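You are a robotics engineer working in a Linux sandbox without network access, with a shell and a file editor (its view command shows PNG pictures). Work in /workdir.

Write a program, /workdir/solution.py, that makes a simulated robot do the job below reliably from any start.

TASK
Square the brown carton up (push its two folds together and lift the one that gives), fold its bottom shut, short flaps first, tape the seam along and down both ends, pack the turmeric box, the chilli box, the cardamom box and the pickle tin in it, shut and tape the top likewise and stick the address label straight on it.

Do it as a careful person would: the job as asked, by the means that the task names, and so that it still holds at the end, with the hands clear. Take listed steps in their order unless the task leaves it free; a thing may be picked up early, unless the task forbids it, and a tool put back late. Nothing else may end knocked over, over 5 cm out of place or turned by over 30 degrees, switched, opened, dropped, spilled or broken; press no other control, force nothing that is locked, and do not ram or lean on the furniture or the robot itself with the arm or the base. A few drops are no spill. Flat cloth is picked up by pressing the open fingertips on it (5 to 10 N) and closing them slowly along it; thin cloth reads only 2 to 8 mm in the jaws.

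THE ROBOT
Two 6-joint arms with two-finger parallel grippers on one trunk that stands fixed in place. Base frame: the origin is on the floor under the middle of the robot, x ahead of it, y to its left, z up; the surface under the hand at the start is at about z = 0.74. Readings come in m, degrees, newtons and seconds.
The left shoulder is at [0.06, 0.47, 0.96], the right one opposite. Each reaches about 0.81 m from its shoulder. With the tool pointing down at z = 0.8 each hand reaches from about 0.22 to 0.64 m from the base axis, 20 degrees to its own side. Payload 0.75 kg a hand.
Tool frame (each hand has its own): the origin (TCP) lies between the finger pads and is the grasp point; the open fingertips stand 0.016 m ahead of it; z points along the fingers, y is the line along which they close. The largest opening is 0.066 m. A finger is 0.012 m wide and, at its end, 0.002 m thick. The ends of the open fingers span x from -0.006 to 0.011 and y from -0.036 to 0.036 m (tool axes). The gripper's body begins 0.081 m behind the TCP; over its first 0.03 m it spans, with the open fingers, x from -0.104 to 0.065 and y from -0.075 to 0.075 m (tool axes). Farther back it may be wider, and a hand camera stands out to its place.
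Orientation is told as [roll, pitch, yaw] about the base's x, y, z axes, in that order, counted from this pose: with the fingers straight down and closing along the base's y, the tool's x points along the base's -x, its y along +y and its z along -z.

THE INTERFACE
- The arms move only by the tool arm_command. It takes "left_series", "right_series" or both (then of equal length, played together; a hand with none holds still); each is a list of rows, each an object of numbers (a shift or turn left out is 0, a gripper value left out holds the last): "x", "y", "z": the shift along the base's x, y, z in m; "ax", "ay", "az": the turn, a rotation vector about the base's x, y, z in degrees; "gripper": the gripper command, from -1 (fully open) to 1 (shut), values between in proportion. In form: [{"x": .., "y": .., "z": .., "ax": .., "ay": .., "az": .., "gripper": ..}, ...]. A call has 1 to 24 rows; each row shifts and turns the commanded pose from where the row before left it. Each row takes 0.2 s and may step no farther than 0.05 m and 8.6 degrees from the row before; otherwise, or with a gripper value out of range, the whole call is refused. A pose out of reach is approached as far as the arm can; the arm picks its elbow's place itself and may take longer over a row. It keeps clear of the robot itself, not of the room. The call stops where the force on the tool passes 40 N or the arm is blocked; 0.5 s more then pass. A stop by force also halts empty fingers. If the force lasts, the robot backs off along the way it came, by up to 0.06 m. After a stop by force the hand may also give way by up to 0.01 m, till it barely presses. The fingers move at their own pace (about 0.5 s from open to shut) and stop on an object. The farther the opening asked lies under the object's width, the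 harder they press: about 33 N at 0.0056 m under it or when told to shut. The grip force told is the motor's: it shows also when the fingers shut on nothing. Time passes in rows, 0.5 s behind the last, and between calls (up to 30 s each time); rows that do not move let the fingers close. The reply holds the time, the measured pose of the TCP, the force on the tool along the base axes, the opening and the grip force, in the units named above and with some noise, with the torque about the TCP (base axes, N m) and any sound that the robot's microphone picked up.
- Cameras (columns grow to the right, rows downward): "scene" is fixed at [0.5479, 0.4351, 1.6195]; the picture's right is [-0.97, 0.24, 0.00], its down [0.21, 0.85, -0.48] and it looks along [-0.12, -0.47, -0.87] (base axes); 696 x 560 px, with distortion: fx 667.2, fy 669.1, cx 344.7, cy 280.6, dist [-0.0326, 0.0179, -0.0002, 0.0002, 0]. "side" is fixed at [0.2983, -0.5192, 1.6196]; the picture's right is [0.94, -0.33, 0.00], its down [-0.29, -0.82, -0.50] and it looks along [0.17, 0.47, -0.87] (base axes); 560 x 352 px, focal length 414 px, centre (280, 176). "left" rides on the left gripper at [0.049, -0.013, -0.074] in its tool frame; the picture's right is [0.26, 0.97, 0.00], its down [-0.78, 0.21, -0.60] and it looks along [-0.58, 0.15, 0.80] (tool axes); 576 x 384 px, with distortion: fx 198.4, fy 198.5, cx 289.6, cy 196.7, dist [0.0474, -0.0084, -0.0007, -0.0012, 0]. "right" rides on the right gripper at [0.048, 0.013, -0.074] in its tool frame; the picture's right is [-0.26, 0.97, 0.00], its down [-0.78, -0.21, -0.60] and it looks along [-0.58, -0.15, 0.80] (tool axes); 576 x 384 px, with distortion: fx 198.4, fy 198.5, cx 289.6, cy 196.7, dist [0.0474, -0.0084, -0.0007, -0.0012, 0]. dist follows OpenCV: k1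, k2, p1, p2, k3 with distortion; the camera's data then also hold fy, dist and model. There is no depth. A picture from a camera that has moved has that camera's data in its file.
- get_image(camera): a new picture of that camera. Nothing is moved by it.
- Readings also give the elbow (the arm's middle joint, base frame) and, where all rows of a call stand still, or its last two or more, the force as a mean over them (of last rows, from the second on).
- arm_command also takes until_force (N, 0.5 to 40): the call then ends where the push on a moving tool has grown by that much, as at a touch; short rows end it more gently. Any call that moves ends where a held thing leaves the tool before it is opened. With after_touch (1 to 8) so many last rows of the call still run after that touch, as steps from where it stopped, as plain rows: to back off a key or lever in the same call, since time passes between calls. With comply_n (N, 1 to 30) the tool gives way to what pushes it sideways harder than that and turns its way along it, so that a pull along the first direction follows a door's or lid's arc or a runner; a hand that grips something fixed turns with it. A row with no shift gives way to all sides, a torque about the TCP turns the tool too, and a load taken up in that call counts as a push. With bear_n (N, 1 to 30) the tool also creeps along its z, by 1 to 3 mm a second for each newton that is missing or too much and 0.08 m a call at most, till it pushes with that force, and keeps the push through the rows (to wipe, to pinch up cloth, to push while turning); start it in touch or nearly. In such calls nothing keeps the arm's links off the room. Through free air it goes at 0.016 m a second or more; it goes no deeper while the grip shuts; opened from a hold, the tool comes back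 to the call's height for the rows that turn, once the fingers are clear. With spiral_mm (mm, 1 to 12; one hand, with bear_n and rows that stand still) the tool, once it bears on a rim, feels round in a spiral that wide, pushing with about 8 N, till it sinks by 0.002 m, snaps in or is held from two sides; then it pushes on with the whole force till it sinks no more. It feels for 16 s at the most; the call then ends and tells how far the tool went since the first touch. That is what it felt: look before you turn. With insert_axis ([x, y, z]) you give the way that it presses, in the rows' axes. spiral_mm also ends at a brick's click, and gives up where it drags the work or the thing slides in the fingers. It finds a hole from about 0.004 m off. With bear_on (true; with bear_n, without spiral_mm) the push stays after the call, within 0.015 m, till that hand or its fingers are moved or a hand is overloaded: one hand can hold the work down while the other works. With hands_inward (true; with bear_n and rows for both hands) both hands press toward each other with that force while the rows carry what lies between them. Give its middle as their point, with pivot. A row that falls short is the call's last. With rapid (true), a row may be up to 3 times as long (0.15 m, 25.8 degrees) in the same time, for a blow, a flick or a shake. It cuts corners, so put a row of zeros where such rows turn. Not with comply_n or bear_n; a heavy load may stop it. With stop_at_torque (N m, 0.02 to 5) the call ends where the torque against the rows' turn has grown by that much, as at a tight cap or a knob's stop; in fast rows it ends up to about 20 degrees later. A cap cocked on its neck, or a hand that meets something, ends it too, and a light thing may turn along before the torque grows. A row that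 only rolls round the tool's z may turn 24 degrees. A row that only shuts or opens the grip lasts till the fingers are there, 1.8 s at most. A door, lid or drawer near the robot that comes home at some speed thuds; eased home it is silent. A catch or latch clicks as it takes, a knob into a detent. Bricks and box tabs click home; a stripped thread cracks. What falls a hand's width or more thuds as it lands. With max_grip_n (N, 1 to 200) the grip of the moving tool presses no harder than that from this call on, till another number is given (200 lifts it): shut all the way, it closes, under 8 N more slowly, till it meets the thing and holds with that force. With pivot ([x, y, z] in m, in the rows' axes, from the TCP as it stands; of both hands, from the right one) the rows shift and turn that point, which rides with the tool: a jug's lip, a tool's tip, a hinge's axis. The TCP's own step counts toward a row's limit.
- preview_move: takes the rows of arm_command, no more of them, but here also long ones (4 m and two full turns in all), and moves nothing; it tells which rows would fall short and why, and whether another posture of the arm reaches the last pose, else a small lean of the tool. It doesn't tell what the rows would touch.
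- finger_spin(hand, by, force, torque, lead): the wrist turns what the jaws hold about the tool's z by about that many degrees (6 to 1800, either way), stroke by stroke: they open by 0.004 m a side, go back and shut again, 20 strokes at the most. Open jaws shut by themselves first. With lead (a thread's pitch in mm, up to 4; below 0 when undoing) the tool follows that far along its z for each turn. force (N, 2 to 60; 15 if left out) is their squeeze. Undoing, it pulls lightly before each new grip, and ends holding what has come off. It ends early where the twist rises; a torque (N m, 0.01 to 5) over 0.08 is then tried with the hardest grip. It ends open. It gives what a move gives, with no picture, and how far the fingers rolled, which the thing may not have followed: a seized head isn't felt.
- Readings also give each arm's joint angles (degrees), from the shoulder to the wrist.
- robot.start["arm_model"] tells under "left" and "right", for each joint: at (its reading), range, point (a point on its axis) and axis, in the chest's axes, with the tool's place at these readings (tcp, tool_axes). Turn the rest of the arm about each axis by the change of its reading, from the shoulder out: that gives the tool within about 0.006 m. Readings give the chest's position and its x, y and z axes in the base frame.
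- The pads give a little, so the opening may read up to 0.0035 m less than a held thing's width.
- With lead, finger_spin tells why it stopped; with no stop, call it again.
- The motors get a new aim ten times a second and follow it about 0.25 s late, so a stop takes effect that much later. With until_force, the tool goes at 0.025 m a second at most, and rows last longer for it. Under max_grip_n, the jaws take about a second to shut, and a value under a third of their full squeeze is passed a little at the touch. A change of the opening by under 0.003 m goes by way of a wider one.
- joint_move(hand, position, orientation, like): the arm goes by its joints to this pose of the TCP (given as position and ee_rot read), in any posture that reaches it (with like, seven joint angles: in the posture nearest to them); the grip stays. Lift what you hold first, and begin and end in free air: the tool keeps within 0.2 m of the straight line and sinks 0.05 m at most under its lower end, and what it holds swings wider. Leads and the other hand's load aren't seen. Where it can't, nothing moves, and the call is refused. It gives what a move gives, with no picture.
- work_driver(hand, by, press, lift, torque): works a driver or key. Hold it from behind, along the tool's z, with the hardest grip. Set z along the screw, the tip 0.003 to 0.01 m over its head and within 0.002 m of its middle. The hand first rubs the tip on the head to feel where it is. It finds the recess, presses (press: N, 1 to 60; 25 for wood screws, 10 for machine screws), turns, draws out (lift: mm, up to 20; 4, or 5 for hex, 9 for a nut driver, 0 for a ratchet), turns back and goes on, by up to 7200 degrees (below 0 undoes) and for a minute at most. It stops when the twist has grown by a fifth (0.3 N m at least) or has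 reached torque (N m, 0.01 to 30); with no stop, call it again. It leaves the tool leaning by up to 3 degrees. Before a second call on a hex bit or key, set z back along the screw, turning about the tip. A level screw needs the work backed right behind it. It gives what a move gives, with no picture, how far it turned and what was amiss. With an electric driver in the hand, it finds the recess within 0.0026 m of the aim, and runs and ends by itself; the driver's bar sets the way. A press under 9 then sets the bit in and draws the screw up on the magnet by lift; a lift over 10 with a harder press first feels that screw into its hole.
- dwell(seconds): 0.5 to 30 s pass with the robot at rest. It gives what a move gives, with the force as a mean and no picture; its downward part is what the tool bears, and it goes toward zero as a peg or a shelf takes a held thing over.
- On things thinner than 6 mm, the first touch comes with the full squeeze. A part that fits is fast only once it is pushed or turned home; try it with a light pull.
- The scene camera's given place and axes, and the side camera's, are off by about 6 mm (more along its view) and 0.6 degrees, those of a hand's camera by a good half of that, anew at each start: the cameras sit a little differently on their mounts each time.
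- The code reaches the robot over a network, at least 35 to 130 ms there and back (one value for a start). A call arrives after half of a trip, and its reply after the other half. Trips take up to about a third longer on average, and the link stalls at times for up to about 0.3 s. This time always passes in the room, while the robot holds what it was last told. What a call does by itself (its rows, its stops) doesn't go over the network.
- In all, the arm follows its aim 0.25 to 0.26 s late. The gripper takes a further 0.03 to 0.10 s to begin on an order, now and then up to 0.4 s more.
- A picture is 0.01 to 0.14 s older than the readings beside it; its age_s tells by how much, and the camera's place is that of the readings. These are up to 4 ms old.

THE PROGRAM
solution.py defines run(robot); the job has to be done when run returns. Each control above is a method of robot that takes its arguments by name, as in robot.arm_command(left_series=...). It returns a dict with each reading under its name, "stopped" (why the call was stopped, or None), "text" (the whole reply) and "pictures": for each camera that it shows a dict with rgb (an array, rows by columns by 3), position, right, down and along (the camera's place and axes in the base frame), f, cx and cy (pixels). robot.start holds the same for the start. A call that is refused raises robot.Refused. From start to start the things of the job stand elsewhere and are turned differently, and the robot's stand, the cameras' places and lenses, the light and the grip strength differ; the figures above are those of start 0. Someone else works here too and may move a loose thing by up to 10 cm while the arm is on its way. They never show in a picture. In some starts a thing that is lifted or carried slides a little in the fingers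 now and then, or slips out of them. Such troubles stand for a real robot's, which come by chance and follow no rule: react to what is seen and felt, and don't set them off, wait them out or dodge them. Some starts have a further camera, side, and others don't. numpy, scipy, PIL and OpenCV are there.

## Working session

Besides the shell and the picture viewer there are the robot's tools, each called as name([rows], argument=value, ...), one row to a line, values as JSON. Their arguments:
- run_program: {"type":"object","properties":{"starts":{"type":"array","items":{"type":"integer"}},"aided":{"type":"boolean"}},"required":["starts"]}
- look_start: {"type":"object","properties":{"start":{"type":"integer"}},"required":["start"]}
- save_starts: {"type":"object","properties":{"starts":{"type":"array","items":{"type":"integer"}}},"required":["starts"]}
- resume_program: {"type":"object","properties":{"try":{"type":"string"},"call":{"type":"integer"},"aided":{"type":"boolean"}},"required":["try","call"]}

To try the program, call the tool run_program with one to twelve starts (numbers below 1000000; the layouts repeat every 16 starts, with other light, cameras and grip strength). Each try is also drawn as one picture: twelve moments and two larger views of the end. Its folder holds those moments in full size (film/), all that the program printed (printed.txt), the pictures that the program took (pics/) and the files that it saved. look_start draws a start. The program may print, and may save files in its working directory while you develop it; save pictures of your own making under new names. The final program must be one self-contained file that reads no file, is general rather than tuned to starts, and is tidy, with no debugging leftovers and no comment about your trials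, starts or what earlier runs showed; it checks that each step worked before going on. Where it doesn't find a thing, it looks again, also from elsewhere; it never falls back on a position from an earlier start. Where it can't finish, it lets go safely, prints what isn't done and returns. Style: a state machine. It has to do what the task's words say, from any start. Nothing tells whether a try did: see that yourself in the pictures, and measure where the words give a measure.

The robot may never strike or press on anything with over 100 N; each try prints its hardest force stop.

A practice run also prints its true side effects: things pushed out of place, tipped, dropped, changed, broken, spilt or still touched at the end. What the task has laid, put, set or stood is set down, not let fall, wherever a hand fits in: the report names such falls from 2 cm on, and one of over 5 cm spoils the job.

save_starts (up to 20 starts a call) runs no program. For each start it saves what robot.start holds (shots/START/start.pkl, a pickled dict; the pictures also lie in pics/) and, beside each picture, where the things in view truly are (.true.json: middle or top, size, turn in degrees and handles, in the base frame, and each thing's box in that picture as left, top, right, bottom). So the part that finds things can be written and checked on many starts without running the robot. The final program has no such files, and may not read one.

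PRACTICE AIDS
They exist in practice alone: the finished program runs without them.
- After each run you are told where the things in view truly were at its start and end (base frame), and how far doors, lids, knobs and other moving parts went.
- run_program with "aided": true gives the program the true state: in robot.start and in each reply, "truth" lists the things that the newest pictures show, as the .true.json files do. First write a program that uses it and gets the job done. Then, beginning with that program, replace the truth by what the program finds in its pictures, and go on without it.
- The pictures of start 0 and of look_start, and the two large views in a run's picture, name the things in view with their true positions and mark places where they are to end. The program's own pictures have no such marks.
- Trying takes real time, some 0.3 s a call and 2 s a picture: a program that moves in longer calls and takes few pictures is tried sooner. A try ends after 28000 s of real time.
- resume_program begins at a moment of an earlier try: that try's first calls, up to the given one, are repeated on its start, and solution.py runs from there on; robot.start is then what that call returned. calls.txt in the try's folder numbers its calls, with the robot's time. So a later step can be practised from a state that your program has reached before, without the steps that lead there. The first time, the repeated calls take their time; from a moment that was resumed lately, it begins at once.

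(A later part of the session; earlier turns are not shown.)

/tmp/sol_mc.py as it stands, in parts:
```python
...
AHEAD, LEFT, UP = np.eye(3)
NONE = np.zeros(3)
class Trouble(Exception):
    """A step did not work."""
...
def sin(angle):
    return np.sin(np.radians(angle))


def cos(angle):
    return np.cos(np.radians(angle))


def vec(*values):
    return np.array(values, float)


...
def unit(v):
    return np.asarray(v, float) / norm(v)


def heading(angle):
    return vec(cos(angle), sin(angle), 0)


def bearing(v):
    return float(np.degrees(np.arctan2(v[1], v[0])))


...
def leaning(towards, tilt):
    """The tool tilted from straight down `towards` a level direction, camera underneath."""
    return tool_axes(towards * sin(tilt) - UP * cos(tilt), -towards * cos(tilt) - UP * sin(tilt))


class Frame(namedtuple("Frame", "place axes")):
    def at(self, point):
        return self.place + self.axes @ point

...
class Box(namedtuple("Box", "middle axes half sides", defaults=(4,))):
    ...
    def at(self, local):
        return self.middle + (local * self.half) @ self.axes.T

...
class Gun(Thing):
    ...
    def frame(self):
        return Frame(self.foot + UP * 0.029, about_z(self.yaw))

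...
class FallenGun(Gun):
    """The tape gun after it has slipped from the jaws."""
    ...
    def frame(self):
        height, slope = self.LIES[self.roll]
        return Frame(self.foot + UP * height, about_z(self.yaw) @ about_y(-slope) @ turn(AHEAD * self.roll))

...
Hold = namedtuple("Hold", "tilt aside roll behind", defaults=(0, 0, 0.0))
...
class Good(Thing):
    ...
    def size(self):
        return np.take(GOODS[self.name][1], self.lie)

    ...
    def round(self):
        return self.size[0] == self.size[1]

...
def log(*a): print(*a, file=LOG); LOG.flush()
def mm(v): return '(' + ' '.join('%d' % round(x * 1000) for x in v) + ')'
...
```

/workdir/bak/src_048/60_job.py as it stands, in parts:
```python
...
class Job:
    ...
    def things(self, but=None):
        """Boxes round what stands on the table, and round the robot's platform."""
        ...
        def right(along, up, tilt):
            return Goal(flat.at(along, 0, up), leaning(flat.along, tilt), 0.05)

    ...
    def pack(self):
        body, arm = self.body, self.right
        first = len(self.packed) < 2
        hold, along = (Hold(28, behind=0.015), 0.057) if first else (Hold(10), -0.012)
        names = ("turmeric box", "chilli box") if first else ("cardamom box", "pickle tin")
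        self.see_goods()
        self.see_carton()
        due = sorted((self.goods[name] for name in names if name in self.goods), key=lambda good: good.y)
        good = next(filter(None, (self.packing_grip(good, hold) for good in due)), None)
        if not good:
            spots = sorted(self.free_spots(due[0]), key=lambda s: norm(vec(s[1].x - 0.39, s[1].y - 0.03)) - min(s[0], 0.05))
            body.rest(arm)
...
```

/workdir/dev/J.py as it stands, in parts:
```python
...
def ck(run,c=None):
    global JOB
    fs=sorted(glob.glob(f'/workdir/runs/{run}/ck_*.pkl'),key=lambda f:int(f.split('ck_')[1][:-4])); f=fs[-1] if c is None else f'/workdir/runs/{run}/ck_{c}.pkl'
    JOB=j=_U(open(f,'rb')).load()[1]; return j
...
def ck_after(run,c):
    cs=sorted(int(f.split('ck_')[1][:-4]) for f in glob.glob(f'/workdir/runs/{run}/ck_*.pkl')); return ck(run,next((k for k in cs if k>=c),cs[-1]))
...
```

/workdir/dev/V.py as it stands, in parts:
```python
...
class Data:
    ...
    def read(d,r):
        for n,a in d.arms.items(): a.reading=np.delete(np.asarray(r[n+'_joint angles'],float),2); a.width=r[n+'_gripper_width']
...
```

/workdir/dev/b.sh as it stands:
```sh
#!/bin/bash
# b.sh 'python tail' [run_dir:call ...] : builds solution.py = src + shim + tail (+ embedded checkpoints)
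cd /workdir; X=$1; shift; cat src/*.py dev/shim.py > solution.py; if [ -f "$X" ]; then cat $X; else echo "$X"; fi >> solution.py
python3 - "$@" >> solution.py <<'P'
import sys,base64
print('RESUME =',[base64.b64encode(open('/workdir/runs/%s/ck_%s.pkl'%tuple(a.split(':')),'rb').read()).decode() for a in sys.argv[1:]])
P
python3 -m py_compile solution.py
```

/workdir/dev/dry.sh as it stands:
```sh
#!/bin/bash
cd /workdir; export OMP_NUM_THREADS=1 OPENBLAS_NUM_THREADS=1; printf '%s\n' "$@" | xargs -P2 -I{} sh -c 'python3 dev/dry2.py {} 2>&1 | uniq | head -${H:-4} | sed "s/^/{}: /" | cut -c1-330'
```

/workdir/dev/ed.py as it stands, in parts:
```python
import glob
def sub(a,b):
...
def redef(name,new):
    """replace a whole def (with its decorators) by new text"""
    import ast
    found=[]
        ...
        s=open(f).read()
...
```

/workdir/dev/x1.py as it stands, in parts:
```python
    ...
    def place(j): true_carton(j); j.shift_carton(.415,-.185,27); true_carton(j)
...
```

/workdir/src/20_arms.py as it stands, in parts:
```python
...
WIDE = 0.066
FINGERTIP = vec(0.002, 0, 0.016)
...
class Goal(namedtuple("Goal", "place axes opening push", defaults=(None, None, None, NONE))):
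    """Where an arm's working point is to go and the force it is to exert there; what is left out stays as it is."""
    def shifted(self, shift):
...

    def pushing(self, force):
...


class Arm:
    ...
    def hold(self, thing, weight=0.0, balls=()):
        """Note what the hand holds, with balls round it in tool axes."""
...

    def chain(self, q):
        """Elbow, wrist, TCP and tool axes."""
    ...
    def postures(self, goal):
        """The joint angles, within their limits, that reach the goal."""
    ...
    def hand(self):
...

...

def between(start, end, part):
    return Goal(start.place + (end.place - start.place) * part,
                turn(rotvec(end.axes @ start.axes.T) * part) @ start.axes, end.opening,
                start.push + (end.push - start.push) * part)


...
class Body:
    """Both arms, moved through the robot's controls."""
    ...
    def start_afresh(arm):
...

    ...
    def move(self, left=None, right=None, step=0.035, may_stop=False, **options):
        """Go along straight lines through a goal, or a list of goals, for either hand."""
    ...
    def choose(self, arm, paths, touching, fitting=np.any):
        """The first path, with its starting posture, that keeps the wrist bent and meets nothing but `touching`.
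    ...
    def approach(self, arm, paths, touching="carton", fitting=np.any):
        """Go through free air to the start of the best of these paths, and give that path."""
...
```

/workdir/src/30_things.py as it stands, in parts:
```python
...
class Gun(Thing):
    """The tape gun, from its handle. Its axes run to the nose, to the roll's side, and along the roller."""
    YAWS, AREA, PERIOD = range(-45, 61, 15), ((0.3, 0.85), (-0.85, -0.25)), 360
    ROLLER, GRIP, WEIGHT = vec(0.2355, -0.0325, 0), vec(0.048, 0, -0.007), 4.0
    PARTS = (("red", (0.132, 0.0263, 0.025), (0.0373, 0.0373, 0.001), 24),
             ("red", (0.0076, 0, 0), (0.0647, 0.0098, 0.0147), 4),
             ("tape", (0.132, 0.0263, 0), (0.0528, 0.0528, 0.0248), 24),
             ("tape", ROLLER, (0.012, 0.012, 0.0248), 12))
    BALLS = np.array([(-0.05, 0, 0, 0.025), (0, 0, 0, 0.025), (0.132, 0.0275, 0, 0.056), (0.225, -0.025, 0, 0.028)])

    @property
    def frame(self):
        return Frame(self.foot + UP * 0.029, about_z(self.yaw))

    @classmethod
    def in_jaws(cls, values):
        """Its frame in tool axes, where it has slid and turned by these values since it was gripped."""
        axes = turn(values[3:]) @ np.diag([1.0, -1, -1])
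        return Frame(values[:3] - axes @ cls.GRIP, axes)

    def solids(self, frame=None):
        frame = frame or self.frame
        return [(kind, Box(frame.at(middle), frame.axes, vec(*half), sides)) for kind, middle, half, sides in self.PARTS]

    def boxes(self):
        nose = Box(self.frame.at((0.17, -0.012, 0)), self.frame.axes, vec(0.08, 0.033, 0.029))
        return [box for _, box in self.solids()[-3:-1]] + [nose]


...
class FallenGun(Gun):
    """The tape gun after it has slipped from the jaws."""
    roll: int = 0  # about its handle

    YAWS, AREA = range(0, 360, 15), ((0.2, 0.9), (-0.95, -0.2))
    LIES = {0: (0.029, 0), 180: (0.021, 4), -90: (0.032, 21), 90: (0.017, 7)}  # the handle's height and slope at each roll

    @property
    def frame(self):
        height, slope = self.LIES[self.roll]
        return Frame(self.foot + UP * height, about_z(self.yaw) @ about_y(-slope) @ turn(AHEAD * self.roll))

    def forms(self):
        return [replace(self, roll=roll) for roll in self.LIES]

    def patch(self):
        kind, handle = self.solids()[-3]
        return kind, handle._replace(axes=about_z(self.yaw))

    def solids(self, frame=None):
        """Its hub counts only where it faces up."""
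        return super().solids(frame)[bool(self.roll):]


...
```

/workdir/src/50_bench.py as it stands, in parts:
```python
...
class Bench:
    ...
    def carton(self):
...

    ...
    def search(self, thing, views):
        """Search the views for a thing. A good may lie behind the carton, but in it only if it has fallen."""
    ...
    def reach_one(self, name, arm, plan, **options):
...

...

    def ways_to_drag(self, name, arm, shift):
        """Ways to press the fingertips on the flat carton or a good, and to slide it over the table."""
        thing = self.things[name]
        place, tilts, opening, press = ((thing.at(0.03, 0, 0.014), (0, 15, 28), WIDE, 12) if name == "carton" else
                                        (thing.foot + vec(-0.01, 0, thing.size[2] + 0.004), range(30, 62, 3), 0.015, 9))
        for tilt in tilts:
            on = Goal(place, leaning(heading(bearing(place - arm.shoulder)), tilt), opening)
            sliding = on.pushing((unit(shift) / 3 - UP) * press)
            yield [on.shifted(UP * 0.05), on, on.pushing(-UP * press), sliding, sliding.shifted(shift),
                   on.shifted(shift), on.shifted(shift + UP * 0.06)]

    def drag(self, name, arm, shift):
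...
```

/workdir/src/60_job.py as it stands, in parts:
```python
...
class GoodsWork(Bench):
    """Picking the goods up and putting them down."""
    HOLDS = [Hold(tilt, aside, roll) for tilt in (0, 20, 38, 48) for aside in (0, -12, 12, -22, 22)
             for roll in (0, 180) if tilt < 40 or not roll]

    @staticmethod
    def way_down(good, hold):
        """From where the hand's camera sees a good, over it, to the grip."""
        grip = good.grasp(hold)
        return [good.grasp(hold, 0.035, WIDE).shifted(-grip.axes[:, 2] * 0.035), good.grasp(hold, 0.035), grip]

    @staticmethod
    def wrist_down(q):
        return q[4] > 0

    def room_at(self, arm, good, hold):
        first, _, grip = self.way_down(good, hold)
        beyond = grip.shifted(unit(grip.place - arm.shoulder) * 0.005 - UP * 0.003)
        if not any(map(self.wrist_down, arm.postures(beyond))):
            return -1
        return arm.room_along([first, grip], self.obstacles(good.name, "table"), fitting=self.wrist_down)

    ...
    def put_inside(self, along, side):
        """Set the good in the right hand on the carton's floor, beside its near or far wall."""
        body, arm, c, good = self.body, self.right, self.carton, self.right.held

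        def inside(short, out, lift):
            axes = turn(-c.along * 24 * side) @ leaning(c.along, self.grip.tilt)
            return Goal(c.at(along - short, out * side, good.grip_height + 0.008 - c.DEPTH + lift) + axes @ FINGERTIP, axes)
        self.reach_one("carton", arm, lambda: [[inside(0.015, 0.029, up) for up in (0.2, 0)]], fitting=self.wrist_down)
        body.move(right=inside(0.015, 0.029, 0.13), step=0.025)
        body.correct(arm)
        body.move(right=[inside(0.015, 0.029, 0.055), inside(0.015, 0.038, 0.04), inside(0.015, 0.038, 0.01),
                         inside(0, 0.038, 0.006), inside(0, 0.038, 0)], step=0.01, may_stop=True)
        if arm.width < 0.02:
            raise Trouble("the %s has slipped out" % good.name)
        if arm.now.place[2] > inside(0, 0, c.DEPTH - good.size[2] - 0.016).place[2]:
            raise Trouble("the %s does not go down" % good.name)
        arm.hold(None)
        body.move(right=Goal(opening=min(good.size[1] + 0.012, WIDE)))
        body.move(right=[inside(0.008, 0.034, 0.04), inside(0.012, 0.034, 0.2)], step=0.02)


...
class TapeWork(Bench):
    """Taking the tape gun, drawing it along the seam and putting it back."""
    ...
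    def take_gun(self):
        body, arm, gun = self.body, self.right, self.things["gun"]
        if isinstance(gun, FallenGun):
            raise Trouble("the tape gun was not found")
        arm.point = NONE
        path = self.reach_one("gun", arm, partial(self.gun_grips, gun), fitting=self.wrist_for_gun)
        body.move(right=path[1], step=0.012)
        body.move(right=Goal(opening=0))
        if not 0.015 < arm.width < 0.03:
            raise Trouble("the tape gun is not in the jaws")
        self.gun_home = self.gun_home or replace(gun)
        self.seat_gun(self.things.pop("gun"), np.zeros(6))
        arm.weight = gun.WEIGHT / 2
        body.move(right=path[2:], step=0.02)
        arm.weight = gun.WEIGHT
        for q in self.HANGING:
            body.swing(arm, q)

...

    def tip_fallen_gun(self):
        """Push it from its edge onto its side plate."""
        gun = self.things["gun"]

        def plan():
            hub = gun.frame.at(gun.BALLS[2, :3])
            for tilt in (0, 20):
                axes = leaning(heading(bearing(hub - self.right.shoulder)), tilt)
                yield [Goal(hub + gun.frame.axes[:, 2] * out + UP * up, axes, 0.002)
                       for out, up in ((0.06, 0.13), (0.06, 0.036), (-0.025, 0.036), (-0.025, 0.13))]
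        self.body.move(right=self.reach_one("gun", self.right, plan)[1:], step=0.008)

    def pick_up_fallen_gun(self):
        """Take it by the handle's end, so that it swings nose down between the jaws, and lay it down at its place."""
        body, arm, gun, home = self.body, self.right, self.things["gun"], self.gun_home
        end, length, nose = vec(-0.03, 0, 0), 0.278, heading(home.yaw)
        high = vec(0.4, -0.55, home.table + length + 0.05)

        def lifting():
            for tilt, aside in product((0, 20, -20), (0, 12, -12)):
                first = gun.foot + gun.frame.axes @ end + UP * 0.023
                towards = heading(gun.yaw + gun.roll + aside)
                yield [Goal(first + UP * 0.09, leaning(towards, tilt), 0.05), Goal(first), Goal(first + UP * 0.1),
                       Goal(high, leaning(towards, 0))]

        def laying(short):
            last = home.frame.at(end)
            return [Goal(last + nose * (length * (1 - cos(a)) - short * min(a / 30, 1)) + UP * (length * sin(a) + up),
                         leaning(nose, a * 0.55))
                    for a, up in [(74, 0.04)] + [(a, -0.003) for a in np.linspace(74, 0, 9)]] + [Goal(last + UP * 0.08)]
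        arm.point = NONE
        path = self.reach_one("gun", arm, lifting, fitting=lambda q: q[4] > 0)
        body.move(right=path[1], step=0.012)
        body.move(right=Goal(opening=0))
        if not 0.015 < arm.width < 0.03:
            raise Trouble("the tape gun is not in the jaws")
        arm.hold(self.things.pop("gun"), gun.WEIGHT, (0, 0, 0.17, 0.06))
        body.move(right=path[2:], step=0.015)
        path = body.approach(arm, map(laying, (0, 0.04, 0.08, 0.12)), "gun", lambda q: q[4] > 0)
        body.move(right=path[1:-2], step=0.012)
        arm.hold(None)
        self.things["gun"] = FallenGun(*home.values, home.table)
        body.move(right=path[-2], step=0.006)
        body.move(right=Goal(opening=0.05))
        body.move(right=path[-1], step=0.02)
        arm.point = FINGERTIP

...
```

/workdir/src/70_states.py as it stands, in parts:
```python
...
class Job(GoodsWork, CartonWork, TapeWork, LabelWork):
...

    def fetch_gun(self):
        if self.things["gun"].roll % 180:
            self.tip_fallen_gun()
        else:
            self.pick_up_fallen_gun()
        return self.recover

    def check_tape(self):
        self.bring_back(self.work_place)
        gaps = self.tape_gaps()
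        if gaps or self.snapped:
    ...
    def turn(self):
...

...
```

```bash
cd /workdir; cat > dev/pk.py <<'E'
import glob,re,sys,numpy as np
R={k:[] for k in range(4)}
for f in sorted(glob.glob('/workdir/runs/*_start*/log.txt')):
    if f.split('/')[3][:3] not in sys.argv[1:]: continue
    L=open(f).read().split('\n'); k=0
    I=[i for i,l in enumerate(L) if re.match(r'   m \d+ put_inside',l)]
    if len(I)!=16: continue
    def tru(i,d):
        while 0<i<len(L):
            m=re.search(r'see \d+ carton.*true \((\S+) (\S+) ',L[i])
            if m: return np.array(m.groups(),float)
            i+=d
    for k in range(4):
        i=I[4*k+1]; m=re.search(r'e\((.*?)\) F\[(.*?)\]',L[i])
        R[k].append([*np.array(m[1].split(),float),float(m[2].split()[2]),*(tru(i,1)-tru(i,-1)),int(f.split('start')[1].split('/')[0])])
np.set_printoptions(precision=1,suppress=True,linewidth=200)
for k,r in R.items():
    r=np.array(r); print(k,len(r),'e,Fz,shift mean',r.mean(0)[:-1],'sd',r.std(0)[:-1]); print(r[np.hypot(r[:,4],r[:,5])>4].astype(int).tolist())
E
python3 dev/pk.py 059 060 064 068 072 073; sed -n 160,168p src/20_arms.py
```

```text
0 55 e,Fz,shift mean [-0.1 -1.7  3.5  6.5  0.6  0.7] sd [1.9 1.6 1.9 2.  1.4 2.2]
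[[6, -4, 8, 13, 6, 13, 67], [5, -4, 6, 12, 8, 10, 74]]
1 55 e,Fz,shift mean [-1.6 -0.9  3.8  5.5  0.5  0.5] sd [1.3 1.3 2.  2.5 1.1 0.8]
[]
2 55 e,Fz,shift mean [-0.8 -2.3  1.   3.9  0.   0.2] sd [1.8 1.6 2.2 2.4 0.1 1.5]
[[10, -8, 13, 15, 1, 11, 74]]
3 55 e,Fz,shift mean [-1.6 -1.8  1.4  2.9  0.   0. ] sd [1.4 2.2 2.7 3.3 0.  0. ]
[]
def hand_balls(opening):
    half = opening / 2
    side = [(x, half + r, z, r) for z, r, xs in ((0.012, 0.003, (-0.003, 0.008)), (-0.005, 0.004, (-0.008, 0.01)),
                                                 (-0.025, 0.007, (-0.011, 0.012)), (-0.05, 0.011, (-0.017, 0.017)))
            for x in xs] + [(0, 0.058, -0.095, 0.017), (0, 0.03, -0.095, 0.022)]
    middle = [(0.054, 0.013, -0.087, 0.012), (0.054, -0.013, -0.087, 0.012), (-0.081, 0, -0.105, 0.027),
              (-0.045, 0, -0.12, 0.02), (0, 0, -0.115, 0.033), (0, 0, -0.155, 0.033)]
    return np.array(side + [(x, -y, z, r) for x, y, z, r in side] + middle)
```

```bash
cd /workdir; dev/b.sh /tmp/std.txt; cat > /tmp/a.py <<'E'
exec(open('/workdir/dev/J.py').read())
np.set_printoptions(precision=1,suppress=True,linewidth=150)
for s in (60,62,63,64,65,67,70,72,74,75,77):
    j=ck_after(f'073_start{s}',60); print(s,j.right.offset)
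j=ck('073_start74',317); c=j.carton; a=j.right
for tilt,along in ((28,.057),(10,-.012)):
  for T in (24,20):
    def inside(short,out,lift,side=1):
        axes = turn(-c.along * T * side) @ leaning(c.along, tilt)
        return Goal(c.at(along - short, out * side, .025 + 0.008 - c.DEPTH + lift) + axes @ FINGERTIP, axes)
    for p in ((.015,.029,.2),(.015,.029,.13),(.015,.029,.055),(.015,.038,.04),(0,.038,0)):
        q=[q for q in a.postures(inside(*p)) if q[4]>0][0]; e,w,t,ax=a.chain(q); f=lambda p:(1000*vec((p-c.foot)@c.along,(p-c.foot)@c.across,p[2]-c.rim)).round()
        print(tilt,T,p,q.round(),'wrist',f(w),'elbow',f(e))
E
python3 /tmp/a.py
```

```text
60 [-1.1  0.1  0.2  2.6  1.2  0.1]
62 [ 0.7  0.  -0.1 -1.7 -1.1  1. ]
63 [ 0.7  0.3 -0.5 -1.6  0.6 -2.2]
64 [-1.4 -0.   0.2  3.4 -2.5 -3.1]
65 [ 1.8 -0.   0.1 -3.1 -1.8 -3.1]
67 [-1.3 -0.1 -0.2  2.8  0.3 -1. ]
70 [ 0.7 -0.   0.1 -0.2 -1.3  1.5]
72 [ 0.6 -0.1 -0.1 -2.9  1.3  0.3]
74 [ 0.6  0.1 -0.4 -1.8  0.4 -0.8]
75 [ 0.9 -0.1 -0.2 -1.2  1.  -2.3]
77 [ 0.9 -0.3 -0.1 -2.5 -1.2  0.2]
28 24 (0.015, 0.029, 0.2) [ 31.  10. 100.  20.  37. -76.] wrist [-51. -43. 300.] elbow [-202. -280.  404.]
28 24 (0.015, 0.029, 0.13) [ 31.  16. 107.  28.  26. -86.] wrist [-51. -43. 230.] elbow [-187. -256.  391.]
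28 24 (0.015, 0.029, 0.055) [  31.   25.  110.   48.   16. -107.] wrist [-51. -43. 155.] elbow [-165. -222.  367.]
28 24 (0.015, 0.038, 0.04) [  30.   28.  109.   53.   15. -112.] wrist [-51. -34. 140.] elbow [-160. -210.  357.]
28 24 (0, 0.038, 0) [  32.   34.  107.   69.   12. -127.] wrist [-36. -34. 100.] elbow [-141. -191.  333.]
28 20 (0.015, 0.029, 0.2) [ 30.  11.  97.  21.  42. -76.] wrist [-51. -31. 305.] elbow [-200. -273.  401.]
28 20 (0.015, 0.029, 0.13) [ 30.  17. 104.  28.  31. -84.] wrist [-51. -31. 235.] elbow [-186. -251.  389.]
28 20 (0.015, 0.029, 0.055) [  30.   25.  108.   43.   21. -100.] wrist [-51. -31. 160.] elbow [-166. -218.  364.]
28 20 (0.015, 0.038, 0.04) [  29.   28.  106.   46.   20. -104.] wrist [-51. -22. 145.] elbow [-161. -206.  355.]
28 20 (0, 0.038, 0) [  31.   35.  104.   55.   16. -113.] wrist [-36. -22. 105.] elbow [-143. -188.  331.]
10 24 (0.015, 0.029, 0.2) [ 30.   7. 101.  -5.  47. -58.] wrist [-61. -51. 319.] elbow [-212. -294.  410.]
10 24 (0.015, 0.029, 0.13) [ 30.  12. 108.  -7.  34. -56.] wrist [-61. -51. 249.] elbow [-198. -271.  400.]
10 24 (0.015, 0.029, 0.055) [ 30.  21. 113. -10.  21. -52.] wrist [-61. -51. 174.] elbow [-177. -237.  379.]
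10 24 (0.015, 0.038, 0.04) [ 29.  24. 111. -10.  20. -52.] wrist [-61. -42. 159.] elbow [-171. -224.  370.]
10 24 (0, 0.038, 0) [ 31.  30. 110. -16.  15. -44.] wrist [-46. -42. 119.] elbow [-151. -204.  348.]
10 20 (0.015, 0.029, 0.2) [ 29.   8.  98.  -2.  52. -60.] wrist [-61. -38. 324.] elbow [-209. -286.  407.]
10 20 (0.015, 0.029, 0.13) [ 29.  13. 105.  -2.  39. -59.] wrist [-61. -38. 254.] elbow [-196. -264.  397.]
10 20 (0.015, 0.029, 0.055) [ 29.  21. 110.  -3.  27. -58.] wrist [-61. -38. 179.] elbow [-177. -232.  376.]
10 20 (0.015, 0.038, 0.04) [ 29.  24. 108.  -3.  25. -59.] wrist [-61. -29. 164.] elbow [-172. -220.  368.]
10 20 (0, 0.038, 0) [ 30.  31. 107.  -5.  20. -55.] wrist [-46. -29. 124.] elbow [-153. -200.  346.]
```

```bash
cd /workdir; sed -n 8,88p src/30_things.py; cat dev/x27.py | head -30
```

```text
class Thing:
    """Something on the table. Its `solids` are coloured shapes to know it by, the most telling one first."""
    x: float
    y: float
    yaw: float
    table: float

    YAWS = range(-48, 49, 12)  # to try in a search
    AREA = (0.24, 0.74), (-0.25, 0.55)  # to search in
    PERIOD = 180  # of its yaw
    spread = (0.02, 0.02, 15)  # of its values, from one look to the next

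    @property
    def values(self):
        return vec(self.x, self.y, self.yaw)

    def with_values(self, values):
        return replace(self, x=values[0], y=values[1], yaw=values[2])

    @property
    def foot(self):
        return vec(self.x, self.y, self.table)

    def become(self, other):
        """Take on what was seen; gives how far that moves it."""
        moved = norm(other.foot - self.foot) + abs(np.radians(other.yaw - self.yaw)) * self.patch()[1].half.max()
        vars(self).update(vars(other))
        return moved

    def forms(self):
        """What it may look like after a mishap."""
        return [self]

    def surroundings(self):
        """The area in which it may turn up after it has been seen."""
        return self.AREA

    def patch(self):
        """The colour and the rough shape to search for."""
        return self.solids()[0]

    def boxes(self):
        """What the arms have to keep clear of."""
        return [box for _, box in self.solids()]


class Flat(Thing):
    """The flat carton, from the middle of the fold that lies on the table; `yaw` points to its top flaps."""
    AREA = (0.24, 0.76), (-0.72, 0.3)
    LONG, SHORT, HALF_HEIGHT = 0.24, 0.17, 0.1365
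    corner = 2.0  # how far its outer folds are open

    @property
    def along(self):
        return heading(self.yaw + 90)

    def at(self, along, ahead, up):
        return self.foot + UP * up + self.along * along + heading(self.yaw) * ahead

    def forms(self):
        place = self.x, self.y, wrap(self.yaw, 180), self.table
        return [Flat(*place), Carton(*place)] + [Tube(*place, corner) for corner in (15, 35, 55, 75, 90)]

    def patch(self):
        overhang, half = self.SHORT * cos(self.corner), self.SHORT / 2 * sin(self.corner) + 0.004
        return "card", Box(self.at((self.LONG - overhang) / 2, 0, half), about_z(self.yaw),
                           vec(self.HALF_HEIGHT, (self.LONG + overhang) / 2, half))

    def solids(self):
        """Each wall, and the strip that its two flaps make."""
        side, ahead = self.SHORT * (UP * sin(self.corner) - self.along * cos(self.corner)), heading(self.yaw)
        folds = [self.at(0, 0, 0.004), self.at(self.LONG, 0, 0.004)]
        folds, found = folds + [fold + side for fold in folds[::-1]], []
        for start, end, half in zip(folds, folds[1:] + folds, (0.0515, 0.0475) * 2):
            axes = np.column_stack([ahead, unit(end - start), np.cross(ahead, unit(end - start))])
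            wall = Box((start + end) / 2 - axes[:, 2] * 0.002, axes, vec(half, norm(end - start) / 2, Carton.BOARD / 2))
            found += [("card", wall), ("card", wall._replace(half=wall.half + vec(Carton.FLAP, -Carton.BOARD, 0)))]
        return found


@dataclass
STOP = lambda j,n,k: (n=='recover' and k>4) or j.body.time>1600 or (n=='tape' and k>4)
_turn_over = Job.turn_over
def _topple(j):
    k = int(abs(j.body.robot.start['left_position'][0]) * 10000) % 7
    if k < 2 and not hasattr(j, 'toppled'):
        j.toppled = True; print('forced topple', 2 * k - 1); j.stand_up(j.packing_place, 2 * k - 1)
    else: _turn_over(j)
CartonWork.turn_over = _topple
_dn = GoodsWork.draw_near
def _far(j):
    g = max(j.goods, key=lambda g: g.x)
    if not hasattr(j, 'pushed') and g.x > .547:
        j.pushed = True
        for d, a in product((.085, .07), (0, -20, 20, -40)):
            for arm in j.arms:
                if clearance(g.balls() + (*heading(a) * d, 0), j.obstacles(g.name, 'table')) > .01 and j.body.choose(arm, j.ways_to_drag(g.name, arm, heading(a) * d), g.name):
                    print('forced away', g.name, arm.name, d, a); j.drag(g.name, arm, heading(a) * d); j.body.rest(arm); return True
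    j.pushed = True
    return _dn(j)
GoodsWork.draw_near = _far
```

```bash
cd /workdir; cat > /tmp/e.py <<'E'
exec(open('/workdir/dev/ed.py').read())
sub('''    spread = (0.02, 0.02, 15)  # of its values, from one look to the next
''','''    DRAG = range(30, 62, 3), 0.015, 9  # the hand's tilts, opening and push for sliding it by its `top`
    spread = (0.02, 0.02, 15)  # of its values, from one look to the next
''')
sub('''    corner = 2.0  # how far its outer folds are open

    @property
    def along(self):
        return heading(self.yaw + 90)
''','''    DRAG = (0, 15, 28), WIDE, 12
    corner = 2.0  # how far its outer folds are open

    @property
    def along(self):
        return heading(self.yaw + 90)

    @property
    def top(self):
        return self.at(0.03, 0, 0.014)
''')
sub('''    @property
    def grip_height(self):''','''    @property
    def top(self):
        return self.foot + vec(-0.01, 0, self.size[2] + 0.004)

    @property
    def grip_height(self):''')
sub('''    def forms(self):
        return [replace(self, roll=roll) for roll in self.LIES]
''','''    @property
    def top(self):
        return self.frame.at(self.HUB) + UP * 0.034

    def forms(self):
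        return [replace(self, roll=roll) for roll in self.LIES]
''')
sub('''    LIES = {0: (0.029, 0), 180''','''    DRAG = range(0, 62, 12), 0.03, 14
    LIES = {0: (0.029, 0), 180''')
sub('''    ROLLER, GRIP, WEIGHT = vec(0.2355, -0.0325, 0), vec(0.048, 0, -0.007), 4.0
    PARTS = (("red", (0.132, 0.0263, 0.025),''','''    ROLLER, HUB, GRIP, WEIGHT = vec(0.2355, -0.0325, 0), vec(0.132, 0.0263, 0), vec(0.048, 0, -0.007), 4.0
    PARTS = (("red", HUB + UP * 0.025,''')
sub('''("tape", (0.132, 0.0263, 0), (0.0528''','''("tape", HUB, (0.0528''')
redef('ways_to_drag','''    def ways_to_drag(self, name, arm, shift):
        """Ways to press the fingertips on a thing, and to slide it over the table."""
        place, (tilts, opening, press) = self.things[name].top, self.things[name].DRAG
        for tilt in tilts:
            on = Goal(place, leaning(heading(bearing(place - arm.shoulder)), tilt), opening)
            sliding = on.pushing((unit(shift) / 3 - UP) * press)
            yield [on.shifted(UP * 0.05), on, on.pushing(-UP * press), sliding, sliding.shifted(shift),
                   on.shifted(shift), on.shifted(shift + UP * 0.06)]
''')
redef('tip_fallen_gun','''    def tip_fallen_gun(self):
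        """Push it from its edge onto its side, with a rising stroke so that it does not slide."""
        gun = self.things["gun"]

        def plan():
            hub = gun.frame.at(gun.HUB)
            for side, tilt in product((1, -1), (0, 20, 35, 50)):
                axes = leaning(heading(bearing(hub - self.right.shoulder)), tilt)
                yield [Goal(hub + gun.frame.axes[:, 2] * side * out + UP * up, axes, 0.002)
                       for out, up in ((0.06, 0.13), (0.06, 0.01), (0.04, 0.01), (-0.035, 0.05), (-0.035, 0.13))]
        self.body.move(right=self.reach_one("gun", self.right, plan)[1:], step=0.008)

    def fallen_gun_grips(self):
        """Ways to take it by the handle's end, so that it swings nose down between the jaws."""
        gun = self.things["gun"]
        first = gun.foot + gun.frame.axes @ gun.END + UP * 0.023
        for tilt, aside in product((0, 20, -20), (0, 12, -12)):
            towards = heading(gun.yaw + gun.roll + aside)
            yield [Goal(first + UP * 0.09, leaning(towards, tilt), 0.05), Goal(first), Goal(first + UP * 0.1),
                   Goal(vec(0.4, -0.55, gun.table + gun.LENGTH + 0.05), leaning(towards, 0))]
''')
redef('pick_up_fallen_gun','''    def pick_up_fallen_gun(self):
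        """Lift it till it hangs, and lay it down at its place."""
        body, arm, gun, home = self.body, self.right, self.things["gun"], self.gun_home
        last, nose = home.frame.at(gun.END), heading(home.yaw)

        def laying(short):
            return [Goal(last + nose * (gun.LENGTH * (1 - cos(a)) - short * min(a / 30, 1)) + UP * (gun.LENGTH * sin(a) + up),
                         leaning(nose, a * 0.55))
                    for a, up in [(74, 0.04)] + [(a, -0.003) for a in np.linspace(74, 0, 9)]] + [Goal(last + UP * 0.08)]
        arm.point = NONE
        path = self.reach_one("gun", arm, self.fallen_gun_grips, fitting=wrist_down)
        body.move(right=path[1], step=0.012)
        body.move(right=Goal(opening=0))
        if not 0.015 < arm.width < 0.03:
            raise Trouble("the tape gun is not in the jaws")
        arm.hold(self.things.pop("gun"), gun.WEIGHT, (0, 0, 0.17, 0.06))
        body.move(right=path[2:], step=0.015)
        path = body.approach(arm, map(laying, (0, 0.04, 0.08, 0.12)), "gun", wrist_down)
        body.move(right=path[1:-2], step=0.012)
        arm.hold(None)
        self.things["gun"] = FallenGun(*home.values, home.table)
        body.move(right=path[-2], step=0.006)
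        body.move(right=Goal(opening=0.05))
        body.move(right=path[-1], step=0.02)
        arm.point = FINGERTIP
''')
sub('''    DRAG = range(0, 62, 12), 0.03, 14
''','''    DRAG = range(0, 62, 12), 0.03, 14
    END, LENGTH = vec(-0.03, 0, 0), 0.278  # where it is picked up, and how far it hangs from there
''')
sub('''    @staticmethod
    def wrist_down(q):
        return q[4] > 0

''','')
sub('''    @staticmethod
    def wrist_for_gun(q):
        return q[4] > 0 and q[5] > 0

''','')
sub('''def between(start, end, part):''','''def wrist_down(q):
    return q[4] > 0


def wrist_for_gun(q):
    return q[4] > 0 and q[5] > 0


def between(start, end, part):''')
redef('fetch_gun','''    def fetch_gun(self):
        gun = self.things["gun"]
        if gun.roll % 180:
            self.tip_fallen_gun()
        elif self.body.choose(self.right, self.fallen_gun_grips(), "gun", wrist_down):
            self.pick_up_fallen_gun()
        else:
            self.drag("gun", self.right, unit(vec(0.45, -0.58, gun.table) - gun.foot) * 0.09)
        return self.recover
''')
sub('''[inside(0.015, 0.029, 0.055), inside(0.015, 0.038, 0.04), inside(0.015, 0.038, 0.01),
                         inside(0, 0.038, 0.006), inside(0, 0.038, 0)]''','''[inside(0.015, 0.029, 0.055), inside(0.015, 0.038, 0.04), inside(0.015, 0.038, 0.02),
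                         inside(0, 0.038, 0.017), inside(0, 0.038, 0)]''')
sub("(Hold(10), -0.012)","(Hold(10), -0.008)")
E
python3 /tmp/e.py; sed -i 's/self\.wrist_down/wrist_down/g; s/self\.wrist_for_gun/wrist_for_gun/g' src/*.py
python3 - <<'E'
import re
p='/workdir/src/60_job.py'; s=open(p).read()
s=s.replace('''        first = gun.foot + gun.frame.axes @ gun.END + UP * 0.023
        for tilt, aside in product((0, 20, -20), (0, 12, -12)):
            towards = heading(gun.yaw + gun.roll + aside)
            yield [Goal(first + UP * 0.09, leaning(towards, tilt), 0.05), Goal(first), Goal(first + UP * 0.1),
                   Goal(vec(0.4, -0.55, gun.table + gun.LENGTH + 0.05), leaning(towards, 0))]
''','''        for tilt, aside in product((0, 20, -20), (0, 12, -12)):
            towards = heading(gun.yaw + gun.roll + aside)
            axes = leaning(towards, tilt)
            first = gun.foot + gun.frame.axes @ gun.END + UP * 0.023 + axes @ FINGERTIP
            yield [Goal(first + UP * 0.09, axes, 0.05), Goal(first), Goal(first + UP * 0.1),
                   Goal(vec(0.4, -0.55, gun.table + gun.LENGTH + 0.034), leaning(towards, 0))]
''')
s=s.replace('''        arm.point = NONE
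        path = self.reach_one("gun", arm, self.fallen_gun_grips, fitting=wrist_down)''','''        path = self.reach_one("gun", arm, self.fallen_gun_grips, fitting=wrist_down)''')
s=s.replace('''        path = body.approach(arm, map(laying,''','''        arm.point = NONE
        path = body.approach(arm, map(laying,''')
open(p,'w').write(s)
E
cat > dev/x28.py <<'E'
STOP = lambda j,n,k: (n=='recover' and k>11) or j.body.time>1900 or (n=='tape' and k>6)
import sys as _sys
_play0 = Body.play; _DROPPED = set(); _J = []
_tape0 = TapeWork.take_gun
def _tg(j): _J[:] = [j]; return _tape0(j)
TapeWork.take_gun = _tg
def _play1(b, rows, **o):
    if _J and type(b.right.held) is Gun and b.right in rows[0] and len(rows) > 2:
        j = _J[0]; seed = int(abs(b.robot.start['left_position'][0]) * 10000) + 3 * j.done
        phase, part = np.random.RandomState(seed).randint(6), np.random.RandomState(seed).uniform(.3, 1)
        f, names = _sys._getframe(), []
        while f: names.append(f.f_code.co_name); f = f.f_back
        sw = 'swing' in names; q5 = b.right.aim[4]
        now = (0 if 'take_gun' in names and not sw else 1 if 'take_gun' in names else 2 if 'tape_right_end' in names and sw else
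               3 if 'put_gun_back' in names and sw and q5 < -40 else 4 if 'put_gun_back' in names and sw and q5 < 0 else 5 if 'put_gun_back' in names and sw and q5 > 90 else -1)
        if not j.carton.upright or phase < 3: pass
        else: phase -= 3
        if now == phase and j.done not in _DROPPED and 'DRY' not in globals():
            _DROPPED.add(j.done); n = max(1, int(len(rows) * part)); _play0(b, rows[:n]); q = rows[n - 1][b.right][0]
            log('  !! forced drop', phase, n, len(rows), mm(b.right.hand.place)); print('forced drop', phase, n, len(rows))
            _play0(b, [{b.right: (q, w)} for w in (.03, .03, .03, .03)]); _play0(b, [{b.right: (q, 0.0)}] * 2); b.start_afresh(b.right)
            return False
    return _play0(b, rows, **o)
Body.play = _play1
E
dev/b.sh dev/x28.py; H=3 dev/dry.sh $(seq 64 79) | grep -v "dry ok\|halted\|is done"; DROOP=-17,17 H=3 dev/dry.sh 70 71 76 | cut -c1-200 | tail
```

```text
71: The tape gun has shifted in the jaws.
71: halted
71: 71 dry ok, t 480.6 pics 118 cpu 4 {'find_things': 1, 'make_room': 4, 'square_up': 1, 'judge_opening': 1, 'stand': 1, 'place_carton': 1, 'shut': 1, 'tape': 7}
70: The tape gun has shifted in the jaws.
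70: halted
70: 70 dry ok, t 464.6 pics 115 cpu 5 {'find_things': 1, 'make_room': 3, 'square_up': 1, 'judge_opening': 1, 'stand': 1, 'place_carton': 1, 'shut': 1, 'tape': 7}
76: The tape gun has shifted in the jaws.
76: halted
76: 76 dry ok, t 515.6 pics 124 cpu 5 {'find_things': 1, 'make_room': 6, 'square_up': 1, 'judge_opening': 1, 'stand': 1, 'place_carton': 1, 'shut': 1, 'tape': 7}
```

```bash
cd /workdir
dev/b.sh dev/x28.py; cp -r src bak/src_074
```

```text
(no output)
```

run_program(starts=[76,78,79,80,81,82,83,84,85,86,87,88], aided=true)

```text
start 76: the program ran to its end; ended at 1322 s after 893 calls; force stops 0; side effects: none; picture: runs/074_start76/film.png
truly, at the start (base frame, m): brown carton middle [0.446, -0.235, 0.742], turned -90.0 degrees; turmeric box middle [0.336, -0.058, 0.757], turned -23.0 degrees; brown carton inside top [0.401, -0.235, 0.828], turned -90.0 degrees; chilli box middle [0.376, 0.054, 0.757], turned -87.0 degrees; cardamom box middle [0.472, -0.069, 0.755], turned 82.0 degrees; pickle tin middle [0.397, 0.166, 0.761], turned 62.0 degrees; address label middle [0.566, 0.015, 0.815], turned -90.0 degrees; brown carton back wall middle [0.446, -0.405, 0.752], turned to 178.0 degrees (shut 90.0, open 0.0); brown carton back top flap middle [0.54, -0.405, 0.752], turned to 0.0 degrees (shut 90.0, open 0.0); brown carton right wall middle [0.446, -0.44, 0.745], turned to 2.0 degrees (shut 90.0, open 0.0); brown carton right top flap middle [0.536, -0.44, 0.745], turned to -0.0 degrees (shut 90.0, open 0.0); brown carton back bottom flap middle [0.352, -0.405, 0.752], turned to 0.0 degrees (shut 90.0, open 0.0); brown carton right bottom flap middle [0.356, -0.44, 0.745], turned to -0.0 degrees (shut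 90.0, open 0.0); brown carton front top flap middle [0.54, -0.235, 0.742], turned to 0.0 degrees (shut 90.0, open 0.0); brown carton left wall middle [0.446, -0.2, 0.749], turned to 2.0 degrees (shut 90.0, open 0.0); brown carton left top flap middle [0.536, -0.2, 0.749], turned to 0.0 degrees (shut 90.0, open 0.0)
truly, at the end (base frame, m): brown carton middle [0.507, -0.097, 0.792], turned -61.0 degrees; address label middle [0.39, -0.147, 0.845], turned -151.0 degrees; brown carton right top flap middle [0.469, -0.211, 0.838], turned to 92.0 degrees (shut 90.0, open 0.0); brown carton back top flap middle [0.396, -0.166, 0.843], turned to 90.1 degrees (shut 90.0, open 0.0)
truly, parts that move: brown carton back wall turns from 90 (shut) to 0 (open) degrees: 178 at the start, 45 to 178 on the way, 92.2 at the end; brown carton back top flap turns from 90 (shut) to 0 (open) degrees: 0 at the start, -1.3 to 90.3 on the way, 90.1 at the end; brown carton right wall turns from 90 (shut) to 0 (open) degrees: 2 at the start, 2 to 135 on the way, 87.8 at the end; brown carton right top flap turns from 90 (shut) to 0 (open) degrees: -0 at the start, -0 to 172 on the way, 92 at the end; brown carton back bottom flap turns from 90 (shut) to 0 (open) degrees: 0 at the start, 0 to 90.3 on the way, 90 at the end; brown carton right bottom flap turns from 90 (shut) to 0 (open) degrees: -0 at the start, -0 to 172 on the way, 89.7 at the end; brown carton front top flap turns from 90 (shut) to 0 (open) degrees: 0 at the start, 0 to 90.3 on the way, 90.2 at the end; brown carton left wall turns from 90 (shut) to 0 (open) degrees: 2 at the start, 2 to 135 on the way, 87.8 at the end
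forced drop 0 11 19
Trouble in tape: a move was stopped.
Trouble in tape: a move leads out of reach.
No tape on the left end and the seam.
forced drop 0 15 19
Trouble in tape: a move was stopped.
The job is done.

start 78: the program ran to its end; ended at 1301 s after 872 calls; force stops 0; side effects: none; picture: runs/074_start78/film.png
truly, at the start (base frame, m): brown carton middle [0.449, -0.202, 0.742], turned -75.0 degrees; turmeric box middle [0.373, 0.025, 0.757], turned 98.0 degrees; brown carton inside top [0.406, -0.213, 0.828], turned -75.0 degrees; chilli box middle [0.344, 0.161, 0.757], turned -138.0 degrees; cardamom box middle [0.48, 0.088, 0.755], turned -82.0 degrees; pickle tin middle [0.521, 0.216, 0.761], turned -166.0 degrees; address label middle [0.621, 0.057, 0.815], turned -119.0 degrees; brown carton back wall middle [0.494, -0.366, 0.752], turned to 178.0 degrees (shut 90.0, open 0.0); brown carton back bottom flap middle [0.403, -0.39, 0.752], turned to 0.0 degrees (shut 90.0, open 0.0); brown carton right wall middle [0.503, -0.4, 0.745], turned to 2.0 degrees (shut 90.0, open 0.0); brown carton front bottom flap middle [0.359, -0.226, 0.742], turned to 0.0 degrees (shut 90.0, open 0.0); brown carton right bottom flap middle [0.416, -0.423, 0.745], turned to -0.0 degrees (shut 90.0, open 0.0); brown carton left wall middle [0.44, -0.168, 0.749], turned to 2.0 degrees (shut 90.0, open 0.0); brown carton left bottom flap middle [0.353, -0.191, 0.749], turned to 0.0 degrees (shut 90.0, open 0.0); brown carton back top flap middle [0.584, -0.341, 0.752], turned to 0.0 degrees (shut 90.0, open 0.0); brown carton right top flap middle [0.59, -0.376, 0.745], turned to -0.0 degrees (shut 90.0, open 0.0)
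truly, at the end (base frame, m): brown carton middle [0.51, -0.101, 0.792], turned -64.0 degrees; chilli box middle [0.446, -0.057, 0.764], turned -65.0 degrees; address label middle [0.621, 0.057, 0.815], turned -119.0 degrees
truly, parts that move: brown carton back wall turns from 90 (shut) to 0 (open) degrees: 178 at the start, 45 to 178 on the way, 91.8 at the end; brown carton back bottom flap turns from 90 (shut) to 0 (open) degrees: 0 at the start, -0.9 to 90.3 on the way, 90 at the end; brown carton right wall turns from 90 (shut) to 0 (open) degrees: 2 at the start, 2 to 135 on the way, 88.2 at the end; brown carton front bottom flap turns from 90 (shut) to 0 (open) degrees: 0 at the start, 0 to 90.3 on the way, 90 at the end; brown carton right bottom flap turns from 90 (shut) to 0 (open) degrees: -0 at the start, -0 to 172 on the way, 89.7 at the end; brown carton left wall turns from 90 (shut) to 0 (open) degrees: 2 at the start, 2 to 135 on the way, 88.2 at the end; brown carton left bottom flap turns from 90 (shut) to 0 (open) degrees: 0 at the start, 0 to 94.7 on the way, 89.7 at the end; brown carton back top flap turns from 90 (shut) to 0 (open) degrees: 0 at the start, -0.8 to 90.3 on the way, 53.4 at the end
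forced drop 1 4 5
Trouble in tape: the right arm was stopped on its way.
Trouble in fetch_gun: the tape gun is not in the jaws.
Trouble in fetch_gun: the tape gun is not in the jaws.
Trouble in fetch_gun: the tape gun is not in the jaws.
Trouble in fetch_gun: the tape gun is not in the jaws.
Trouble in fetch_gun: the tape gun is not in the jaws.
Trouble in fetch_gun: the tape gun is not in the jaws.
Trouble in fetch_gun: the tape gun is not in the jaws.
Trouble in fetch_gun: the tape gun is not in the jaws.
Trouble in fetch_gun: the tape gun is not in the jaws.
Trouble in fetch_gun: the tape gun is not in the jaws.
Not done: shut and tape the top; stick the label on straight.

start 79: the program ran to its end; ended at 1448 s after 998 calls; force stops 0; side effects: none; picture: runs/074_start79/film.png
truly, at the start (base frame, m): brown carton middle [0.403, -0.124, 0.742], turned -78.0 degrees; turmeric box middle [0.382, 0.075, 0.757], turned 25.0 degrees; brown carton inside top [0.359, -0.133, 0.828], turned -78.0 degrees; chilli box middle [0.39, 0.241, 0.757], turned -168.0 degrees; cardamom box middle [0.561, 0.114, 0.755], turned 73.0 degrees; pickle tin middle [0.496, 0.277, 0.761], turned -88.0 degrees; address label middle [0.593, 0.254, 0.815], turned -94.0 degrees; brown carton left wall middle [0.396, -0.09, 0.749], turned to 2.0 degrees (shut 90.0, open 0.0); brown carton front bottom flap middle [0.311, -0.143, 0.742], turned to 0.0 degrees (shut 90.0, open 0.0); brown carton left bottom flap middle [0.308, -0.108, 0.749], turned to 0.0 degrees (shut 90.0, open 0.0); brown carton back wall middle [0.437, -0.291, 0.752], turned to 178.0 degrees (shut 90.0, open 0.0); brown carton back bottom flap middle [0.345, -0.31, 0.752], turned to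 0.0 degrees (shut 90.0, open 0.0); brown carton left top flap middle [0.484, -0.072, 0.749], turned to 0.0 degrees (shut 90.0, open 0.0); brown carton front top flap middle [0.495, -0.106, 0.742], turned to 0.0 degrees (shut 90.0, open 0.0); brown carton back top flap middle [0.529, -0.272, 0.752], turned to 0.0 degrees (shut 90.0, open 0.0); label feeder middle [0.619, 0.253, 0.777], turned -94.0 degrees
truly, at the end (base frame, m): brown carton middle [0.515, -0.1, 0.792], turned -63.0 degrees; address label middle [0.404, -0.157, 0.845], turned -152.0 degrees; brown carton right top flap middle [0.474, -0.21, 0.839], turned to 90.8 degrees (shut 90.0, open 0.0); brown carton back top flap middle [0.4, -0.161, 0.843], turned to 90.2 degrees (shut 90.0, open 0.0)
truly, parts that move: brown carton left wall turns from 90 (shut) to 0 (open) degrees: 2 at the start, 2 to 135 on the way, 89.5 at the end; brown carton front bottom flap turns from 90 (shut) to 0 (open) degrees: 0 at the start, 0 to 90.3 on the way, 90 at the end; brown carton left bottom flap turns from 90 (shut) to 0 (open) degrees: 0 at the start, 0 to 94.7 on the way, 89.7 at the end; brown carton back wall turns from 90 (shut) to 0 (open) degrees: 178 at the start, 45 to 178 on the way, 90.5 at the end; brown carton back bottom flap turns from 90 (shut) to 0 (open) degrees: 0 at the start, -0.2 to 90.3 on the way, 90 at the end; brown carton left top flap turns from 90 (shut) to 0 (open) degrees: 0 at the start, 0 to 94.6 on the way, 89.9 at the end; brown carton front top flap turns from 90 (shut) to 0 (open) degrees: 0 at the start, -1 to 90.3 on the way, 90.2 at the end; brown carton back top flap turns from 90 (shut) to 0 (open) degrees: 0 at the start, -0.7 to 90.3 on the way, 90.2 at the end
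forced drop 2 13 15
Trouble in tape: the right arm was stopped on its way.
Trouble in shut: a move leads out of reach.
forced drop 2 5 10
Trouble in tape: the right arm was stopped on its way.
The job is done.

start 80: the program ran to its end; ended at 1203 s after 809 calls; force stops 0; side effects: pa carton back top is still touched; pa carton front top is still touched; picture: runs/074_start80/film.png
truly, at the start (base frame, m): brown carton middle [0.446, -0.085, 0.742], turned -90.0 degrees; turmeric box middle [0.313, 0.108, 0.757], turned -90.0 degrees; brown carton inside top [0.401, -0.085, 0.828], turned -90.0 degrees; chilli box middle [0.371, 0.229, 0.757], turned -142.0 degrees; cardamom box middle [0.453, 0.101, 0.755], turned 70.0 degrees; pickle tin middle [0.473, 0.26, 0.761], turned 174.0 degrees; address label middle [0.566, 0.165, 0.815], turned -90.0 degrees; brown carton front bottom flap middle [0.352, -0.085, 0.742], turned to 0.0 degrees (shut 90.0, open 0.0); brown carton left bottom flap middle [0.356, -0.05, 0.749], turned to 0.0 degrees (shut 90.0, open 0.0); brown carton back bottom flap middle [0.352, -0.255, 0.752], turned to 0.0 degrees (shut 90.0, open 0.0); label feeder middle [0.592, 0.165, 0.777], turned -90.0 degrees; brown carton left wall middle [0.446, -0.05, 0.749], turned to 2.0 degrees (shut 90.0, open 0.0); brown carton right bottom flap middle [0.356, -0.29, 0.745], turned to -0.0 degrees (shut 90.0, open 0.0); brown carton back wall middle [0.446, -0.255, 0.752], turned to 178.0 degrees (shut 90.0, open 0.0); brown carton right wall middle [0.446, -0.29, 0.745], turned to 2.0 degrees (shut 90.0, open 0.0); brown carton left top flap middle [0.536, -0.05, 0.749], turned to 0.0 degrees (shut 90.0, open 0.0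)
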